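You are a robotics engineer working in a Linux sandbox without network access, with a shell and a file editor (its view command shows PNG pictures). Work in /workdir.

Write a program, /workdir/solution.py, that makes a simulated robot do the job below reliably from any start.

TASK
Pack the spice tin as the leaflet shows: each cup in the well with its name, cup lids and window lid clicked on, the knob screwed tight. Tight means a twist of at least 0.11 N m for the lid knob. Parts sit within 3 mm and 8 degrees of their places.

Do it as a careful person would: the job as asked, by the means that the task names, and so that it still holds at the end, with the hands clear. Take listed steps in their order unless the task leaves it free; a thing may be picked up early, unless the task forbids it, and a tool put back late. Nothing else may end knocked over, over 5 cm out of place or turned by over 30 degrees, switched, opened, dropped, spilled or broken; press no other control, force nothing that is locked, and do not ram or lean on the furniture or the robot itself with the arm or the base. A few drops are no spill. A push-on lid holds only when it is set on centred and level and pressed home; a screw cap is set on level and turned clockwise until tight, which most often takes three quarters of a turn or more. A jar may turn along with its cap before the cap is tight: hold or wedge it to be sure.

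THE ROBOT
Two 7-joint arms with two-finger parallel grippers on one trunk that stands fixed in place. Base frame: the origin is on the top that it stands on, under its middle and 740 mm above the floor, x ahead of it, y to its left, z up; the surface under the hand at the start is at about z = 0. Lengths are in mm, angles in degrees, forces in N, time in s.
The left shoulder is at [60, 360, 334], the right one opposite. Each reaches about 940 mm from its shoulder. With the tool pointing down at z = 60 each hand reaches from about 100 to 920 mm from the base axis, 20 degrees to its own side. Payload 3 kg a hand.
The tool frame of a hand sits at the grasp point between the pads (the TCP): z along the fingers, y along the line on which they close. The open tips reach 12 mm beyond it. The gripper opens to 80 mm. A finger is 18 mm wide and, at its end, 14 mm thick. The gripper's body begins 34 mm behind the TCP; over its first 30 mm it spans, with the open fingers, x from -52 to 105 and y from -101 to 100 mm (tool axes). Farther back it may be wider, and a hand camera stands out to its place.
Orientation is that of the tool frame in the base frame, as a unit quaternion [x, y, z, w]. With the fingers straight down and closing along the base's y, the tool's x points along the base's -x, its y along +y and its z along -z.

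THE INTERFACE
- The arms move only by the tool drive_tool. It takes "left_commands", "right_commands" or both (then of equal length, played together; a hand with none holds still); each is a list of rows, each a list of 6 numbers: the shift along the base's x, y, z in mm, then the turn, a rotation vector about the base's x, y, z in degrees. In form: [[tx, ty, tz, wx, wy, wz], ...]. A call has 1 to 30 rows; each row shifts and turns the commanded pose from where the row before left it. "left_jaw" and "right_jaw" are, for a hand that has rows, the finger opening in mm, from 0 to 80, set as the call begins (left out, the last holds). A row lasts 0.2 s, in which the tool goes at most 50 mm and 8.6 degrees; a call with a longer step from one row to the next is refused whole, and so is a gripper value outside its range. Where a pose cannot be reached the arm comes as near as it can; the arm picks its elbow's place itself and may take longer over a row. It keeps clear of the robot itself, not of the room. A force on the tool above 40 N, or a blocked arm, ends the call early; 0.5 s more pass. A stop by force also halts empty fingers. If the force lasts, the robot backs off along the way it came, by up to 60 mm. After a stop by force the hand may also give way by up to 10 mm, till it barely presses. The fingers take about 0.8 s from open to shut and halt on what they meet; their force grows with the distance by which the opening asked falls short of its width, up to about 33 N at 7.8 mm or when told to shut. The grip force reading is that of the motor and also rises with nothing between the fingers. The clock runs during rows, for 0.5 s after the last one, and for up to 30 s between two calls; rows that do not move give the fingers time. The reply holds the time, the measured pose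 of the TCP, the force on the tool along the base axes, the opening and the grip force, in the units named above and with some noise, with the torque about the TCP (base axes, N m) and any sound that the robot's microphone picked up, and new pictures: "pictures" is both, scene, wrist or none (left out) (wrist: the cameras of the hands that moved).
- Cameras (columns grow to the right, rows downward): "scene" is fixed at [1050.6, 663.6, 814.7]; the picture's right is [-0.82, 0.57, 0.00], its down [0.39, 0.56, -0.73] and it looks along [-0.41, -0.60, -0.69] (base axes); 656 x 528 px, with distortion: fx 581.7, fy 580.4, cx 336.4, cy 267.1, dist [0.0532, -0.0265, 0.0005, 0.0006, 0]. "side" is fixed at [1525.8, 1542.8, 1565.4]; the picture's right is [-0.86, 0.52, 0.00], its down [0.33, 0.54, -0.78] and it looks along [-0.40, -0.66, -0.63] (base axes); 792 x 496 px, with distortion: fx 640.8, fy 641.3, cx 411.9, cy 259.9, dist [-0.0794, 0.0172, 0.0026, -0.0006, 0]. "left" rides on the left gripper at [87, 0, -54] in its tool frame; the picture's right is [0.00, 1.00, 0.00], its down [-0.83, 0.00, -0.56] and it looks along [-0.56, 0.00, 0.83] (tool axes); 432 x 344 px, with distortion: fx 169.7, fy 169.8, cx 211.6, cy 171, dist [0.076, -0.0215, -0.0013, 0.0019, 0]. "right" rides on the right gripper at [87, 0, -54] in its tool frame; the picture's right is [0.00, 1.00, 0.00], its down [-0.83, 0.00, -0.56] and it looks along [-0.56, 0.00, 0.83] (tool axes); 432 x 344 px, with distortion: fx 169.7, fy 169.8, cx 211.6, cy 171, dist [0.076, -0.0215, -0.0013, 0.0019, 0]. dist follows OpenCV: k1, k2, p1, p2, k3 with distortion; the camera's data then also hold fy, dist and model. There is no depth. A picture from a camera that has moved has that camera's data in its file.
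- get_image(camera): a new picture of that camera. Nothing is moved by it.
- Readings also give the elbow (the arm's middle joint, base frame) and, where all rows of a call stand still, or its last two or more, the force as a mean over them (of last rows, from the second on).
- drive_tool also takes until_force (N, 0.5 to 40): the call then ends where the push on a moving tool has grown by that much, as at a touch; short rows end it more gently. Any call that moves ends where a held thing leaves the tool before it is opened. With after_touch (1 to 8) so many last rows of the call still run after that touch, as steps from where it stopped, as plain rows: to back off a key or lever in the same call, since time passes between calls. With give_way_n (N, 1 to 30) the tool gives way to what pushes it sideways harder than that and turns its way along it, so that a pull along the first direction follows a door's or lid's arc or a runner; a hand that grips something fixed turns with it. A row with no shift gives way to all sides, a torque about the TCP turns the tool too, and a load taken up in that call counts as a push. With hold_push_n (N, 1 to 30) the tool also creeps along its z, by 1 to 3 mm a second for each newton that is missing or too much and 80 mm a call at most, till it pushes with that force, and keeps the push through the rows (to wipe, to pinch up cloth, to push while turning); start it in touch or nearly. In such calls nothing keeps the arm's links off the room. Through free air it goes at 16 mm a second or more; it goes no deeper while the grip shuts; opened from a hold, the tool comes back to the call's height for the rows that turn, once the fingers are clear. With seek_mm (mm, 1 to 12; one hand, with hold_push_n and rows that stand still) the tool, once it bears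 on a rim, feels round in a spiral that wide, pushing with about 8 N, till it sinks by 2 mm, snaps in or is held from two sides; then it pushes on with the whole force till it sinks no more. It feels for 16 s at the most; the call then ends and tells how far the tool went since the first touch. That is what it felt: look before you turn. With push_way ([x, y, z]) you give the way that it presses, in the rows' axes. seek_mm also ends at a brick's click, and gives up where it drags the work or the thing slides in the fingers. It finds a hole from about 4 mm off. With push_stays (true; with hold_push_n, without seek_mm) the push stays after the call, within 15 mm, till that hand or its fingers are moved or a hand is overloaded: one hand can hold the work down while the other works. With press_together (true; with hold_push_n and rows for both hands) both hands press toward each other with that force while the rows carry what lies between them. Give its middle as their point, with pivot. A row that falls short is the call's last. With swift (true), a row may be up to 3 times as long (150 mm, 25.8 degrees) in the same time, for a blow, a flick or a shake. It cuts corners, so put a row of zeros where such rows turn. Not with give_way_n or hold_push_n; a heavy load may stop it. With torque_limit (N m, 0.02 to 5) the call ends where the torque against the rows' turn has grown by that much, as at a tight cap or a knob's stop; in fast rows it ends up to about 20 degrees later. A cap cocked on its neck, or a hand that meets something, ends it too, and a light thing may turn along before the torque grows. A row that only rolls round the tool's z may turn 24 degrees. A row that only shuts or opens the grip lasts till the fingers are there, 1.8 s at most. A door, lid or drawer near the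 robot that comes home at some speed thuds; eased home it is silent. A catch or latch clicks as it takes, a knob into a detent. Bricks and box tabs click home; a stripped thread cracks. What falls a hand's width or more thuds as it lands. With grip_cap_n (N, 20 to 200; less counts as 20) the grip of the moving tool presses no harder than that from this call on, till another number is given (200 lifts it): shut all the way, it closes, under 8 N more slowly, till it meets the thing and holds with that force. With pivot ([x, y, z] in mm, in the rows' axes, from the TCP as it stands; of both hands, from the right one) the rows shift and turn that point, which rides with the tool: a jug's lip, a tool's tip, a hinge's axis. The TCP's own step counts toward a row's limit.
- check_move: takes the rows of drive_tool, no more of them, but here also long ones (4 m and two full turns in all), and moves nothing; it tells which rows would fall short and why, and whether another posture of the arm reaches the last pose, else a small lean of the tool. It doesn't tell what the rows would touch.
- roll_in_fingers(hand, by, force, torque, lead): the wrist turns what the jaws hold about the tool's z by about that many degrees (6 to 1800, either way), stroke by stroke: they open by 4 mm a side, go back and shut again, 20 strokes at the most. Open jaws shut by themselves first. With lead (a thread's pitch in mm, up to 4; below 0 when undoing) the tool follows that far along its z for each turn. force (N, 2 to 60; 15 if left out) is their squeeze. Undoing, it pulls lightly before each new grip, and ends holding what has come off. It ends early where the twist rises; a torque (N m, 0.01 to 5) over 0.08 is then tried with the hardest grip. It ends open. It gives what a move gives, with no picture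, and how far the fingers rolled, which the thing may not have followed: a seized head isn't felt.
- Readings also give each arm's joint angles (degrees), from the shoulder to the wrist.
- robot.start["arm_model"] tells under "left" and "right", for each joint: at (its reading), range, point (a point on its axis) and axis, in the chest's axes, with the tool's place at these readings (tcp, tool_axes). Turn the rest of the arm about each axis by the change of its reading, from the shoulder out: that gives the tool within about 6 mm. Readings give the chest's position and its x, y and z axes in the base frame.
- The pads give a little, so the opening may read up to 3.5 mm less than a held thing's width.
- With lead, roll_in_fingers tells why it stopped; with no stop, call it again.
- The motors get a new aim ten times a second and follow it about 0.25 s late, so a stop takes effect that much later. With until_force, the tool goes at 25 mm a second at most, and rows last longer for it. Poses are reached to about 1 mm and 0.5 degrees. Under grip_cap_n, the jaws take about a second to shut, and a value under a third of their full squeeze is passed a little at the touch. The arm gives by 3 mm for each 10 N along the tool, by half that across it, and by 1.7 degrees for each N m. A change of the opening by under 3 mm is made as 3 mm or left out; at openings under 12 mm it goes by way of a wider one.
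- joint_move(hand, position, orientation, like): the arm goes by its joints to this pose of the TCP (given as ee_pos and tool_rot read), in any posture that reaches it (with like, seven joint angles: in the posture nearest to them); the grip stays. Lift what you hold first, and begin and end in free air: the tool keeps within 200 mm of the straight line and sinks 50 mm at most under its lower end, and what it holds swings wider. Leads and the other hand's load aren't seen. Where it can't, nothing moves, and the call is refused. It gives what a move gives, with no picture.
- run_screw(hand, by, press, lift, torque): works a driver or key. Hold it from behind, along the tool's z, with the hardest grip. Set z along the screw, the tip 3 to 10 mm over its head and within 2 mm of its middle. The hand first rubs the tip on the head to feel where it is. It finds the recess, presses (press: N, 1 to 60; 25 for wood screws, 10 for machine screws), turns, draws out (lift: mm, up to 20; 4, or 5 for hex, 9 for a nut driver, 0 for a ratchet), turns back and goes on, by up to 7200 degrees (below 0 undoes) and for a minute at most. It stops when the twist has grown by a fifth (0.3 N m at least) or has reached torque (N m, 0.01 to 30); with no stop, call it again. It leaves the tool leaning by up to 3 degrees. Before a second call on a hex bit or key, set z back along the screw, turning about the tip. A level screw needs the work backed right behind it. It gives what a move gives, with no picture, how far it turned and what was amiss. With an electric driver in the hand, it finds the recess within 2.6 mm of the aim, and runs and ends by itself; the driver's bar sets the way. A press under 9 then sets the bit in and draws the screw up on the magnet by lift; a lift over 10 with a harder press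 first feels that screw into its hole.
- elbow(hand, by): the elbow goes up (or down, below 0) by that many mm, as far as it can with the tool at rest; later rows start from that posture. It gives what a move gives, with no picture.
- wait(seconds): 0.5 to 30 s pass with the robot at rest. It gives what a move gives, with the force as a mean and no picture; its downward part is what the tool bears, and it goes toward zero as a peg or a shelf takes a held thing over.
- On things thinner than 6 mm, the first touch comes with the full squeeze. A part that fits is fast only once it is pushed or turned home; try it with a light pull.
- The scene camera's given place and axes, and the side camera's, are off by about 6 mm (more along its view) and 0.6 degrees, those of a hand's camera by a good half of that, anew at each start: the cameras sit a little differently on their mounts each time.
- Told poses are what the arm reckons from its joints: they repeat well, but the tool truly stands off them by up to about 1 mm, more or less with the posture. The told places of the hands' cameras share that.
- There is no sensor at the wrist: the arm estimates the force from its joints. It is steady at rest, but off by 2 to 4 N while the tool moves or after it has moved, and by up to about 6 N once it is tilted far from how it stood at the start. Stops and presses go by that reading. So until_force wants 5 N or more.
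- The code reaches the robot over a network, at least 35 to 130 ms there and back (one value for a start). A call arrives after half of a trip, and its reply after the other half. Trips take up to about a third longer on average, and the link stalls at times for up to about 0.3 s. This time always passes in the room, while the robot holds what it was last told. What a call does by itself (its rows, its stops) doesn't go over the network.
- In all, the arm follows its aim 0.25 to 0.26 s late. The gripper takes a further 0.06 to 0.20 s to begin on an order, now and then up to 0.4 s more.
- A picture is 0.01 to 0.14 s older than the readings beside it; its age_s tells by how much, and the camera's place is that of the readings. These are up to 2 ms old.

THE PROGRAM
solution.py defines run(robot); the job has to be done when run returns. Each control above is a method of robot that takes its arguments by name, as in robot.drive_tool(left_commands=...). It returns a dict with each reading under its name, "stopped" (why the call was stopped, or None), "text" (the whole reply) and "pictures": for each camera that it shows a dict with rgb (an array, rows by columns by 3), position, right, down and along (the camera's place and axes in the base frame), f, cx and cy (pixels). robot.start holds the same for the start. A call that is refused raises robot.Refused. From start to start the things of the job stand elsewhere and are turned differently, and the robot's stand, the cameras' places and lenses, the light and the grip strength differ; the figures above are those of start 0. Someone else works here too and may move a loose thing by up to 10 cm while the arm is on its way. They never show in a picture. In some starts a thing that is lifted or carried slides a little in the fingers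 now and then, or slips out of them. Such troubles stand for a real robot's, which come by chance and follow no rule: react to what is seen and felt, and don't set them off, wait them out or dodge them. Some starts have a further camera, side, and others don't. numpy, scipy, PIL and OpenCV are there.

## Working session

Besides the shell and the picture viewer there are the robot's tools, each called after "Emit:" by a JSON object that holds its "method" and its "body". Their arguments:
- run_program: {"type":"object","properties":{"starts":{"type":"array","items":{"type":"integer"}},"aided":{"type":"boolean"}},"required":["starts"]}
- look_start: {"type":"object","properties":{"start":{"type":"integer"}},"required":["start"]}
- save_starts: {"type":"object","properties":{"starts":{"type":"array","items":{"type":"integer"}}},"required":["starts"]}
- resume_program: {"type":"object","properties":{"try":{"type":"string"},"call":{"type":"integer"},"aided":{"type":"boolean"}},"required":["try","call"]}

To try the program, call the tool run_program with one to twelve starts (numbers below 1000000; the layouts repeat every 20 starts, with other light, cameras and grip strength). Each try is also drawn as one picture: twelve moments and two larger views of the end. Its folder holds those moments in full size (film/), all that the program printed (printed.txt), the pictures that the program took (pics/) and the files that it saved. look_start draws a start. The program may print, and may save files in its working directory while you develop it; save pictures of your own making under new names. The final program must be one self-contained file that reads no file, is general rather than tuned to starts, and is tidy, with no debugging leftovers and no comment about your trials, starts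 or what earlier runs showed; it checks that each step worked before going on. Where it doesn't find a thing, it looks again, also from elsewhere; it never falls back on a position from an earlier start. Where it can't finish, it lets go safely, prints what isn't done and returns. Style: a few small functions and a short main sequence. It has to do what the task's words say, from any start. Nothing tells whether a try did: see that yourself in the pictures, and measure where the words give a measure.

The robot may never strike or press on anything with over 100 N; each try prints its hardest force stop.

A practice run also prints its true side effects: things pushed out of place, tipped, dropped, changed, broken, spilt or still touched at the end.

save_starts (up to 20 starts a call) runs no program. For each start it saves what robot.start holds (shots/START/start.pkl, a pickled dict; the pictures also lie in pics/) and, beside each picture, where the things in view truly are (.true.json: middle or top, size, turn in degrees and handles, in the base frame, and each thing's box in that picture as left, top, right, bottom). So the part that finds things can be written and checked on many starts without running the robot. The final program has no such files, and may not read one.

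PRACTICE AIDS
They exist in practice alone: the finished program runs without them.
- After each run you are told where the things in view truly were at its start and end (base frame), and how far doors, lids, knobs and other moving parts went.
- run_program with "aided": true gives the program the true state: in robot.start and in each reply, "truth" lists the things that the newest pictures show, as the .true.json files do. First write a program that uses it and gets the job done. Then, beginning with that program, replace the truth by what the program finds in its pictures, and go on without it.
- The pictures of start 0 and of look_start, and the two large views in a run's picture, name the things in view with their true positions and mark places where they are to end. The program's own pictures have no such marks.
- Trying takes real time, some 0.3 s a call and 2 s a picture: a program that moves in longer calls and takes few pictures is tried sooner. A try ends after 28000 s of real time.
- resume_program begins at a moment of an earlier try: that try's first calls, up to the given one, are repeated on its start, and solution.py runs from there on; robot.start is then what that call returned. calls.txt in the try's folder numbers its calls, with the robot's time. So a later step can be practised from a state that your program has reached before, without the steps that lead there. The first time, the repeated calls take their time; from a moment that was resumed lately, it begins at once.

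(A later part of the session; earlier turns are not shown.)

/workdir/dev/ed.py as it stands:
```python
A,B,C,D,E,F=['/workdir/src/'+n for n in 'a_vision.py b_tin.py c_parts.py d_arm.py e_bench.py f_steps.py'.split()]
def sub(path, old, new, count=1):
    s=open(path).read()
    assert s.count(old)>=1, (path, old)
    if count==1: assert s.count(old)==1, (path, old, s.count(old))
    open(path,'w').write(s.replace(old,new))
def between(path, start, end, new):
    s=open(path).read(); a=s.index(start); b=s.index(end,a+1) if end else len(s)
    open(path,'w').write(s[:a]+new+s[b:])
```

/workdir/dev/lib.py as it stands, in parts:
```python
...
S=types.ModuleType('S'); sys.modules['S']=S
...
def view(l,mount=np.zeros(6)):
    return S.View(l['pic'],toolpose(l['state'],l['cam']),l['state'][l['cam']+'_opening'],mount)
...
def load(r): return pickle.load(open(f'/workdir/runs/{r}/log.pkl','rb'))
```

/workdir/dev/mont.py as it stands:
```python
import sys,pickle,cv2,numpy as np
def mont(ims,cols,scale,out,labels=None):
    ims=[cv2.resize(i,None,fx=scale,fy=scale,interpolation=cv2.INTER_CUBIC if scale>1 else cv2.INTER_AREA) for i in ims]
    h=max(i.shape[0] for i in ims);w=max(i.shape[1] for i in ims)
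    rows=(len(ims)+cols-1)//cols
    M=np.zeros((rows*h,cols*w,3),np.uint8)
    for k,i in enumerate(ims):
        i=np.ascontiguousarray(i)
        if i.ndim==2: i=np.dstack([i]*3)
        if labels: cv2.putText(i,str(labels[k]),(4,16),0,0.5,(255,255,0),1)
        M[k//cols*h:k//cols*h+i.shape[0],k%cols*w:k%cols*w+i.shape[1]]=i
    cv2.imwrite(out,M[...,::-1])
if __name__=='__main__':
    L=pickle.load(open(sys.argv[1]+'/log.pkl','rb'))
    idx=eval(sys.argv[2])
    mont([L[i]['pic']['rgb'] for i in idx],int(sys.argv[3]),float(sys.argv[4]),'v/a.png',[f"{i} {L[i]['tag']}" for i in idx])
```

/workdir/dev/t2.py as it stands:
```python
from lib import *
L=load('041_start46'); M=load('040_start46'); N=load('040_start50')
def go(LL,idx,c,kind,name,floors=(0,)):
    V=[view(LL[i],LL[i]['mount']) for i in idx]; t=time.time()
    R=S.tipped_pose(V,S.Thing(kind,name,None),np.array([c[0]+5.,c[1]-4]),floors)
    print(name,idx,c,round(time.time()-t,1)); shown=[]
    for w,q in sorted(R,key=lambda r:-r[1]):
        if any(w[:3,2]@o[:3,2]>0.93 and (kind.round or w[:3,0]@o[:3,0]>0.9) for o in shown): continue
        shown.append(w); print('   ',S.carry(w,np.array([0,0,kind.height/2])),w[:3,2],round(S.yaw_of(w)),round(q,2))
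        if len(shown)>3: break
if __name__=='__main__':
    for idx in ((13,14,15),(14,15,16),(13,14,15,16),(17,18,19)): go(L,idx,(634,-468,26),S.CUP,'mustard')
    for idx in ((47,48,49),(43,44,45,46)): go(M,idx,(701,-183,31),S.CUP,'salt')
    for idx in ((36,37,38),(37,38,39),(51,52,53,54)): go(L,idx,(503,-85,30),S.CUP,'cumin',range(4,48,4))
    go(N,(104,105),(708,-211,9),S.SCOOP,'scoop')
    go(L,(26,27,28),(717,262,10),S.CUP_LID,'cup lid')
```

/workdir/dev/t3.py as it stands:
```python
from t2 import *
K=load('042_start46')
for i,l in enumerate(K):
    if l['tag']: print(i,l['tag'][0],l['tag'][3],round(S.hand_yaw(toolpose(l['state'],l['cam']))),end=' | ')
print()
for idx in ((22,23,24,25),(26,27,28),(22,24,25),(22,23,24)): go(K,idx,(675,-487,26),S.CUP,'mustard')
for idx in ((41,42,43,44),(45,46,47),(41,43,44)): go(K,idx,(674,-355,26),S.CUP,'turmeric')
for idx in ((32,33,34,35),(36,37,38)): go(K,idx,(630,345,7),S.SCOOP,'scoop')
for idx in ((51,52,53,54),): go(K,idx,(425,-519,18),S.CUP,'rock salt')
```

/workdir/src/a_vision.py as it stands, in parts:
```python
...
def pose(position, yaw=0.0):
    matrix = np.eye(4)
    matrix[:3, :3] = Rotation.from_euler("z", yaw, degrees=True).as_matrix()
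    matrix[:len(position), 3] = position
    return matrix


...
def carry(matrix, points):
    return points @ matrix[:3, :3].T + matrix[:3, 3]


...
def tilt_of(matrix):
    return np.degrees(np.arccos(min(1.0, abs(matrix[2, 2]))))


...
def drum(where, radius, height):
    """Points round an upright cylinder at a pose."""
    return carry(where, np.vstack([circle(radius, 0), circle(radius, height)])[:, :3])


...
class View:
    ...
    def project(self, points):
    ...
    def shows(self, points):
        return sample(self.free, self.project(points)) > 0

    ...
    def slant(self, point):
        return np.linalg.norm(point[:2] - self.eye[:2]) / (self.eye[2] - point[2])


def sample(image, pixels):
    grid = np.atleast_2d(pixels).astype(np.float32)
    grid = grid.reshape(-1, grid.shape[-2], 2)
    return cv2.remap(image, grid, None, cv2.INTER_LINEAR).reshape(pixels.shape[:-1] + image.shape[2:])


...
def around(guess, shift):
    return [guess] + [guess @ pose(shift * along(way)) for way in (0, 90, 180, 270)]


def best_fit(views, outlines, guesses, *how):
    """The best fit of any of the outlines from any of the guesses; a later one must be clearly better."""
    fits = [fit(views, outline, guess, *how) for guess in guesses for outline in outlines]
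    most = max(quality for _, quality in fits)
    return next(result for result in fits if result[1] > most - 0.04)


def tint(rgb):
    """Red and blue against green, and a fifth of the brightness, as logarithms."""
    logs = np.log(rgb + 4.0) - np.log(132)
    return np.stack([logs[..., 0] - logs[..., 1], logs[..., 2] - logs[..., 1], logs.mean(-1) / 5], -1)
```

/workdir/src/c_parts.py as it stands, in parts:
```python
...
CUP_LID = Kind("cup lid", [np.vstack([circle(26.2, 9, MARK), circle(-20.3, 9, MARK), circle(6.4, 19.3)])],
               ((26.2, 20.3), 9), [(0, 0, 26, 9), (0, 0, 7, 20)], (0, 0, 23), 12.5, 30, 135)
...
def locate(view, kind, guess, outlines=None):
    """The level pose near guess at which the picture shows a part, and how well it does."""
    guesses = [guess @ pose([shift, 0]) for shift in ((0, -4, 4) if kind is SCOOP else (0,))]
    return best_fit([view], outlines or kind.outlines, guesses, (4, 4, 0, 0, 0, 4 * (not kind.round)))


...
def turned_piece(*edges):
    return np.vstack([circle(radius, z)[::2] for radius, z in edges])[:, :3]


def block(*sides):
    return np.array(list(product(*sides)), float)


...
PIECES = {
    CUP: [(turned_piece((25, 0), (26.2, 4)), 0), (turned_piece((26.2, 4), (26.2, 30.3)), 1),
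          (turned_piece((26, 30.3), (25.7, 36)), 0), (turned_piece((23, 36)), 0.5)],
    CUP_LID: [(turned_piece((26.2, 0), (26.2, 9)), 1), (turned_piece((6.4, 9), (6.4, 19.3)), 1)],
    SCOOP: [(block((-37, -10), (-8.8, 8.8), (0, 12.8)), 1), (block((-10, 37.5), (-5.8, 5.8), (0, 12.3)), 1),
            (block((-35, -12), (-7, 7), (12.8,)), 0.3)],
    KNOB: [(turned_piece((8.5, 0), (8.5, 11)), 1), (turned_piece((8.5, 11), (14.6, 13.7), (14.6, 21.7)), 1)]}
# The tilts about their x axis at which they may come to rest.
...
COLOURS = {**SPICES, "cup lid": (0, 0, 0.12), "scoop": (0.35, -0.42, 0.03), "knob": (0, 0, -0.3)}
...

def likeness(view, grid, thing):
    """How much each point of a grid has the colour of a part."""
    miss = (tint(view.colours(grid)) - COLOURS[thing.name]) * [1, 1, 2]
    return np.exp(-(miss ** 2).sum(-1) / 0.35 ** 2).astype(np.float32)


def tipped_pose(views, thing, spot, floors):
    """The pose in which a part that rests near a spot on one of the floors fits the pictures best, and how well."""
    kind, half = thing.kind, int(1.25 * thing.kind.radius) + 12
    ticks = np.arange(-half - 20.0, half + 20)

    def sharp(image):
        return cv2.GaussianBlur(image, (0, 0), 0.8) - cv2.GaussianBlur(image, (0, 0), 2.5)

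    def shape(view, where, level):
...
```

```bash
cd /workdir/dev && python3 - <<'E'
from ed import *
between(C,'def likeness(','def tipped_pose','''def likeness(view, grid, thing):
    """How far each point of a grid differs from the grid's usual colour toward that of a part, from 0 to 1."""
    colours = tint(view.colours(grid))
    usual = np.median(colours[view.shows(grid)], 0)
    way = COLOURS[thing.name] - usual
    return np.clip((colours - usual) @ way / (way @ way) / 0.7, 0, 1).astype(np.float32)


''')
sub(C,'(turned_piece((23, 36)), 0.5)]','(turned_piece((23, 36)), 1)]')
sub(C,'(turned_piece((25, 0), (26.2, 4)), 0), (turned_piece((26.2, 4), (26.2, 30.3)), 1),\n          (turned_piece((26, 30.3), (25.7, 36)), 0)','(turned_piece((24, 0)), 0), (turned_piece((25, 0), (26.2, 4)), 0.3), (turned_piece((26.2, 4), (26.2, 30.3)), 1),\n          (turned_piece((26, 30.3), (25.7, 36)), 0.3)')
sub(C,''',
            (block((-35, -12), (-7, 7), (12.8,)), 0.3)]''',']')
E
cd .. && python3 dev/t3.py | awk 'NR>1 && (/^[a-z]/ {n=0} ) {}' 2>/dev/null; python3 dev/t3.py | tail -n +2 | awk '/^[a-z]/{n=0} n++<3'; python3 dev/t2.py | awk '/^[a-z]/{n=0} n++<3'; cat > dev/t4.py <<'E'
from lib import *
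K=load('042_start46')
V=[view(K[i],K[i]['mount']) for i in range(11,19)]
R=np.arange(0,32,0.25); Z=np.arange(-2,26,0.25); A=np.radians(np.arange(0,360,6))
out=np.zeros((len(Z),len(R)))
for v in V:
    for iz,z in enumerate(Z):
        P=np.stack([687.8+R[:,None]*np.cos(A),245.5+R[:,None]*np.sin(A),np.full((len(R),len(A)),z)],-1)
        g=np.log(S.sample(v.grey,v.project(P))+10); d=np.abs(np.gradient(g,axis=0))/0.25
        out[iz]+=np.minimum(d,0.15).mean(1)
im=cv2.applyColorMap(cv2.resize((out/out.max()*255).astype(np.uint8)[::-1],None,fx=7,fy=7),cv2.COLORMAP_JET); cv2.imwrite('dev/m1.png',im)
pk=(out==cv2.dilate(out,np.ones((9,7))))
for s,iz,ir in sorted(zip(out[pk],*np.nonzero(pk)),reverse=True)[:10]: print(round(s,2),'r',R[ir],'z',Z[iz])
E
python3 dev/t4.py
```

```text
mustard (22, 23, 24, 25) (675, -487, 26) 0.5
    [ 674.   -486.     26.18] [-1.  0.  0.] -90 0.41
    [ 675.   -486.     26.18] [ 1. -0.  0.] 90 0.36
mustard (26, 27, 28) (675, -487, 26) 0.4
    [ 674.   -487.     26.18] [-1.  0.  0.] -90 0.51
    [ 676.   -487.     26.18] [ 1. -0.  0.] 90 0.38
mustard (22, 24, 25) (675, -487, 26) 0.4
    [ 673.   -486.     26.18] [-1.  0.  0.] -90 0.36
    [ 675.   -486.     26.18] [ 1. -0.  0.] 90 0.34
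mustard (22, 23, 24) (675, -487, 26) 0.4
    [ 673.   -487.     26.18] [-1.  0.  0.] -90 0.4
    [ 675.   -487.     26.18] [ 1. -0.  0.] 90 0.37
turmeric (41, 42, 43, 44) (674, -355, 26) 0.6
    [ 672.   -354.     26.18] [-1.  0.  0.] -90 0.42
    [ 677.   -353.     26.18] [0.99 0.1  0.  ] 96 0.28
turmeric (45, 46, 47) (674, -355, 26) 0.4
    [ 673.   -353.     26.18] [-0.99 -0.1   0.  ] -84 0.55
    [ 675.   -353.     26.18] [0.99 0.1  0.  ] 96 0.47
turmeric (41, 43, 44) (674, -355, 26) 0.4
    [ 671.   -353.     26.18] [-1.  0.  0.] -90 0.37
    [ 680.   -353.     26.18] [ 1. -0.  0.] 90 0.29
scoop (32, 33, 34, 35) (630, 345, 7) 1.4
    [630.  344.    6.5] [0. 0. 1.] 72 0.49
    [630.  344.    6.3] [ 0. -0. -1.] 72 0.48
scoop (36, 37, 38) (630, 345, 7) 0.9
    [629.  344.    8.8] [-0.95  0.31 -0.  ] 72 0.5
    [630.  344.    8.8] [ 0.95 -0.31  0.  ] 72 0.48
rock salt (51, 52, 53, 54) (425, -519, 18) 0.5
    [ 424. -519.   18.] [0. 0. 1.] 0 0.76
    [ 430.   -514.     30.26] [-0.37  0.83  0.42] -156 0.14
mustard (13, 14, 15) (634, -468, 26) 0.4
    [ 632.   -467.     26.18] [-1.  0.  0.] -90 0.48
    [ 634.   -467.     26.18] [ 1. -0.  0.] 90 0.36
mustard (14, 15, 16) (634, -468, 26) 0.4
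    [ 633.   -468.     26.18] [-1.  0.  0.] -90 0.43
    [ 635.   -468.     26.18] [ 1. -0.  0.] 90 0.34
mustard (13, 14, 15, 16) (634, -468, 26) 0.6
    [ 633.   -468.     26.18] [-1.  0.  0.] -90 0.41
    [ 634.   -467.     26.18] [ 1. -0.  0.] 90 0.3
mustard (17, 18, 19) (634, -468, 26) 0.4
    [ 633.   -468.     26.18] [-1.  0.  0.] -90 0.44
    [ 635.   -468.     26.18] [ 1. -0.  0.] 90 0.33
salt (47, 48, 49) (701, -183, 31) 0.4
    [ 701.   -182.     30.26] [-0.37  0.83  0.42] -156 0.59
    [ 700.   -182.     30.26] [-0.67  0.61  0.42] -132 0.24
salt (43, 44, 45, 46) (701, -183, 31) 0.5
    [ 701.   -182.     30.26] [-0.37  0.83  0.42] -156 0.6
    [ 700.   -182.     30.26] [-0.9  -0.09  0.42] -84 0.25
cumin (36, 37, 38) (503, -85, 30) 4.7
    [501.   -87.    30.18] [-0.74 -0.67  0.  ] -48 0.45
    [502.   -85.    30.18] [0.74 0.67 0.  ] 132 0.28
cumin (37, 38, 39) (503, -85, 30) 4.5
    [501.   -86.    30.18] [-0.74 -0.67  0.  ] -48 0.35
    [502.   -85.    30.18] [0.74 0.67 0.  ] 132 0.31
cumin (51, 52, 53, 54) (503, -85, 30) 5.9
    [500.   -84.    30.18] [-0.74 -0.67  0.  ] -48 0.4
    [501.   -83.    30.18] [0.74 0.67 0.  ] 132 0.37
scoop (104, 105) (708, -211, 9) 0.7
    [ 708.  -210.     8.8] [ 0.99 -0.1  -0.  ] -96 0.6
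    [ 707.  -211.     8.8] [-0.99  0.1  -0.  ] 84 0.6
cup lid (26, 27, 28) (717, 262, 10) 0.4
    [717. 261.  10.] [0. 0. 1.] 0 0.42
    [719.   261.    11.41] [ 0.47 -0.05 -0.88] 84 0.36
0.81 r 20.0 z 19.75
0.78 r 7.0 z 11.0
0.61 r 19.25 z 14.5
0.59 r 23.0 z 14.5
0.59 r 26.25 z 12.75
0.56 r 21.25 z 11.25
0.52 r 0.0 z 0.75
0.49 r 22.75 z 20.75
0.49 r 24.75 z 18.0
0.48 r 16.5 z 25.25Exception ignored on flushing sys.stdout:
BrokenPipeError: [Errno 32] Broken pipe
```

```bash
cd /workdir && cat > dev/t4.py <<'E'
from lib import *
K=load('042_start46'); L=load('041_start46')
c=S.circle
for name,F in (('a',np.vstack([c(26.2,12,S.MARK),c(-20,19.6,S.MARK),c(6.8,11,S.MARK)])),('b',np.vstack([c(26.2,11,S.TOP),c(26.2,13,S.FOOT),c(-20,19.6,S.MARK),c(6.8,11,S.MARK)])),('up',S.CUP_LID.outlines[0])):
  for LL,idx,p in ((K,(11,),(688,246)),(K,(12,13,14),(688,246)),(K,(13,14,15),(688,246)),(K,(16,17,18),(688,246)),(L,(25,),(717,262)),(L,(26,27,28),(717,262)),(L,(27,28,29),(717,262)),(L,(30,31,32),(717,262))):
    V=[view(LL[i],LL[i]['mount']) for i in idx]
    w,q=S.best_fit(V,[F],S.around(S.pose(p),3),(4,4,0.01,0,0,0)); w2,q2=S.best_fit(V,[F],[S.pose([*p,z]) for z in (-5,0,5,10)],(4,4,4,6,6,0))
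    print(name,idx,w[:3,3],round(q,2),'free',w2[:3,3],round(S.tilt_of(w2)),round(q2,2))
E
python3 dev/t4.py; cat > dev/t5.py <<'E'
from lib import *
import os
def hollowness(v, w):
    bowl, handle = (S.carry(w, S.block(xs, (-2.5, 0, 2.5), (12.3,))) for xs in ((-28, -24, -20, -16), (0, 8, 16, 24)))
    b, h = (np.median(S.tint(v.colours(p)), 0) for p in (bowl, handle))
    return 5 * (h[2] - b[2]), (h - b)[:2], v.shows(np.vstack([bowl,handle])).mean()
rows=[]
for r in sorted(glob.glob('runs/040_*'))+sorted(glob.glob('runs/025_*')):
    if not os.path.exists(r+'/log.pkl'): continue
    L=load(r[5:]); out=[]
    for i,l in enumerate(L):
        if i<16 and l['cam']=='right' or i<6 or l['held']: continue
        for t in l['truth'] or []:
            if t['name']=='spice scoop' and (i%2==0 or i>90):
                v=view(l,l['mount']); g=S.pose([*t['centre'][:2],t['foot_top_z'][0] if t['tilt']<10 else 0],t['yaw'])
                if v.slant(g[:3,3])>1.15 or not v.shows(S.drum(g,40,10)).all(): continue
                w,q=S.locate(v,S.SCOOP,g)
                if q<0.45: continue
                h=hollowness(v,w); out.append((round(float(h[0]),2),i,t['tilt'],int(g[2,3]),round(float(v.slant(g[:3,3])),2),round(float(q),2)))
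    out.sort(); print(r,len(out),out[:6],'median',np.median([o[0] for o in out]) if out else None)
    if r.endswith('50'): print([o for o in out if o[2]>10])
E
python3 dev/t5.py
```

```text
a (11,) [688.08 245.19   0.  ] 1.0 free [688.04 245.02   0.88] 1 0.99
a (12, 13, 14) [688.05 245.27   0.  ] 0.64 free [687.41 244.34   0.67] 3 0.7
a (13, 14, 15) [687.63 245.53   0.  ] 0.52 free [686.87 245.07   1.05] 5 0.57
a (16, 17, 18) [687.69 245.08   0.  ] 0.73 free [686.76 244.96   0.63] 3 0.8
a (25,) [714.81 260.65   0.  ] 0.6 free [717.07 260.76  -2.7 ] 5 0.68
a (26, 27, 28) [715.26 261.22  -0.  ] 0.46 free [716.54 261.16  -3.11] 1 0.61
a (27, 28, 29) [715.86 262.32  -0.  ] 0.46 free [716.37 261.    -3.2 ] 1 0.6
a (30, 31, 32) [715.46 262.02  -0.  ] 0.45 free [716.29 261.3   -2.85] 0 0.57
b (11,) [687.98 245.17   0.  ] 0.91 free [687.73 245.07   2.71] 2 0.97
b (12, 13, 14) [687.95 245.24   0.  ] 0.63 free [687.16 244.07   0.56] 4 0.66
b (13, 14, 15) [687.57 245.65   0.  ] 0.52 free [686.7  244.61   1.34] 7 0.57
b (16, 17, 18) [687.8  245.15   0.  ] 0.74 free [686.84 244.72   0.53] 3 0.78
b (25,) [714.75 260.67   0.  ] 0.61 free [716.75 260.74  -1.36] 6 0.71
b (26, 27, 28) [715.53 261.13  -0.  ] 0.48 free [716.74 261.17  -2.54] 3 0.62
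b (27, 28, 29) [715.9  262.36  -0.  ] 0.48 free [716.4  261.02  -2.29] 3 0.61
b (30, 31, 32) [715.52 262.05  -0.  ] 0.48 free [716.3  261.26  -1.9 ] 2 0.56
up (11,) [691.13 244.58   0.  ] 0.75 free [690.04 244.76   3.61] 17 0.89
up (12, 13, 14) [689.53 246.59   0.  ] 0.43 free [687.15 244.75   3.63] 3 0.64
up (13, 14, 15) [689.19 243.92   0.  ] 0.43 free [686.94 244.23   2.79] 5 0.52
up (16, 17, 18) [689.08 244.55   0.  ] 0.42 free [687.07 245.2    3.73] 3 0.63
up (25,) [716.38 260.68   0.  ] 0.92 free [717.07 260.39  -0.76] 3 0.91
up (26, 27, 28) [716.26 261.16  -0.  ] 0.91 free [716.45 261.16  -0.53] 1 0.91
up (27, 28, 29) [716.15 261.4   -0.  ] 0.82 free [716.23 261.06  -0.71] 1 0.82
up (30, 31, 32) [716.16 261.42  -0.  ] 0.9 free [716.19 261.22  -0.52] 1 0.91
runs/040_start46 12 [(0.56, 46, 0, 0, 0.67, 0.62), (0.65, 52, 0, 0, 0.61, 0.93), (0.66, 52, 0, 0, 1.01, 0.97), (0.71, 48, 0, 0, 0.43, 0.57), (0.76, 50, 0, 0, 0.28, 0.59), (0.88, 6, 0, 0, 0.45, 0.72)] median 0.88
runs/040_start47 25 [(0.45, 68, 0, 0, 0.96, 0.65), (0.46, 46, 0, 0, 0.3, 0.94), (0.46, 106, 0, 62, 0.63, 0.77), (0.47, 99, 0, 0, 0.49, 0.74), (0.58, 74, 0, 0, 0.71, 0.92), (0.63, 68, 0, 0, 0.29, 0.86)] median 1.07
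runs/040_start48 15 [(0.4, 88, 0, 62, 0.67, 0.84), (0.43, 64, 0, 0, 0.91, 0.88), (0.52, 6, 0, 0, 1.04, 0.62), (0.57, 84, 0, 0, 0.48, 0.93), (0.82, 58, 0, 0, 0.59, 0.86), (0.84, 36, 0, 0, 0.64, 0.72)] median 0.9
runs/040_start49 15 [(0.25, 66, 0, 0, 1.12, 0.8), (0.37, 88, 0, 0, 0.54, 0.84), (0.67, 38, 0, 0, 1.14, 0.91), (0.79, 60, 0, 0, 0.56, 0.92), (0.8, 90, 0, 0, 0.46, 0.91), (0.89, 95, 0, 0, 0.47, 0.85)] median 1.08
runs/040_start50 35 [(-0.2, 126, 90, 0, 0.46, 0.63), (-0.18, 124, 90, 0, 0.57, 0.64), (-0.05, 123, 90, 0, 0.42, 0.57), (-0.04, 104, 90, 0, 0.4, 0.61), (0.01, 111, 90, 0, 0.47, 0.67), (0.02, 107, 90, 0, 0.46, 0.68)] median 0.66
[(-0.2, 126, 90, 0, 0.46, 0.63), (-0.18, 124, 90, 0, 0.57, 0.64), (-0.05, 123, 90, 0, 0.42, 0.57), (-0.04, 104, 90, 0, 0.4, 0.61), (0.01, 111, 90, 0, 0.47, 0.67), (0.02, 107, 90, 0, 0.46, 0.68), (0.04, 115, 90, 0, 0.47, 0.64), (0.04, 119, 90, 0, 0.47, 0.62), (0.07, 117, 90, 0, 0.47, 0.7), (0.09, 105, 90, 0, 0.47, 0.71), (0.09, 109, 90, 0, 0.47, 0.67), (0.1, 113, 90, 0, 0.47, 0.71), (0.11, 121, 90, 0, 0.47, 0.71)]
runs/040_start51 19 [(0.39, 98, 0, 0, 0.5, 0.94), (0.41, 102, 0, 62, 0.69, 0.68), (0.45, 64, 0, 0, 0.31, 0.91), (0.48, 70, 0, 0, 1.03, 0.64), (0.65, 91, 0, 0, 0.37, 0.76), (0.74, 101, 0, 62, 0.7, 0.78)] median 0.94
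runs/040_start52 24 [(0.11, 108, 0, 62, 0.69, 0.79), (0.22, 104, 0, 0, 0.49, 0.66), (0.26, 111, 0, 0, 0.5, 0.8), (0.32, 114, 0, 62, 0.68, 0.73), (0.36, 107, 0, 62, 0.7, 0.71), (0.57, 46, 0, 0, 0.46, 0.81)] median 0.8400000000000001
runs/040_start53 14 [(0.34, 92, 0, 62, 0.67, 0.62), (0.38, 93, 0, 62, 0.67, 0.52), (0.58, 62, 0, 0, 0.61, 0.83), (0.7, 6, 0, 0, 1.0, 0.57), (0.7, 38, 0, 0, 0.82, 0.9), (0.74, 6, 0, 0, 0.52, 0.79)] median 0.94
runs/025_start40 22 [(0.36, 70, 0, 0, 0.88, 0.96), (0.38, 64, 0, 0, 0.4, 0.93), (0.44, 97, 0, 0, 0.45, 0.84), (0.48, 101, 0, 62, 0.65, 0.74), (0.52, 153, 0, 62, 0.56, 0.64), (0.54, 126, 0, 62, 0.55, 0.62)] median 0.85
runs/025_start41 16 [(0.36, 93, 0, 0, 0.47, 0.85), (0.41, 97, 0, 62, 0.64, 0.82), (0.68, 98, 0, 0, 0.45, 0.68), (0.71, 100, 0, 0, 0.46, 0.76), (0.8, 96, 0, 62, 0.65, 0.76), (0.88, 91, 0, 0, 0.42, 0.68)] median 1.06
runs/025_start42 13 [(0.41, 64, 0, 0, 0.82, 0.77), (0.43, 92, 0, 0, 0.51, 0.93), (0.49, 96, 0, 62, 0.73, 0.84), (0.56, 62, 0, 0, 0.71, 0.91), (0.79, 6, 0, 0, 0.95, 0.89), (0.81, 16, 0, 0, 0.4, 0.67)] median 0.88
runs/025_start43 25 [(0.41, 111, 4, 62, 0.66, 0.7), (0.43, 118, 0, 0, 0.51, 0.86), (0.5, 124, 0, 62, 1.03, 0.7), (0.6, 121, 0, 0, 0.5, 0.88), (0.63, 113, 0, 0, 0.49, 0.85), (0.7, 116, 0, 62, 0.72, 0.82)] median 0.89
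runs/025_start44 21 [(0.39, 94, 0, 0, 0.55, 0.84), (0.64, 6, 0, 0, 1.0, 0.69), (0.77, 54, 0, 0, 0.15, 0.7), (0.82, 96, 0, 0, 0.44, 0.92), (0.83, 54, 0, 0, 0.88, 0.66), (0.85, 101, 0, 0, 0.45, 0.78)] median 1.19
runs/025_start45 9 [(0.31, 66, 0, 0, 0.93, 0.89), (0.64, 36, 0, 0, 1.12, 0.85), (0.71, 36, 0, 0, 0.78, 0.93), (0.78, 6, 0, 0, 1.07, 0.56), (0.96, 16, 0, 0, 0.51, 0.52), (1.02, 6, 0, 0, 0.44, 0.64)] median 0.96
```

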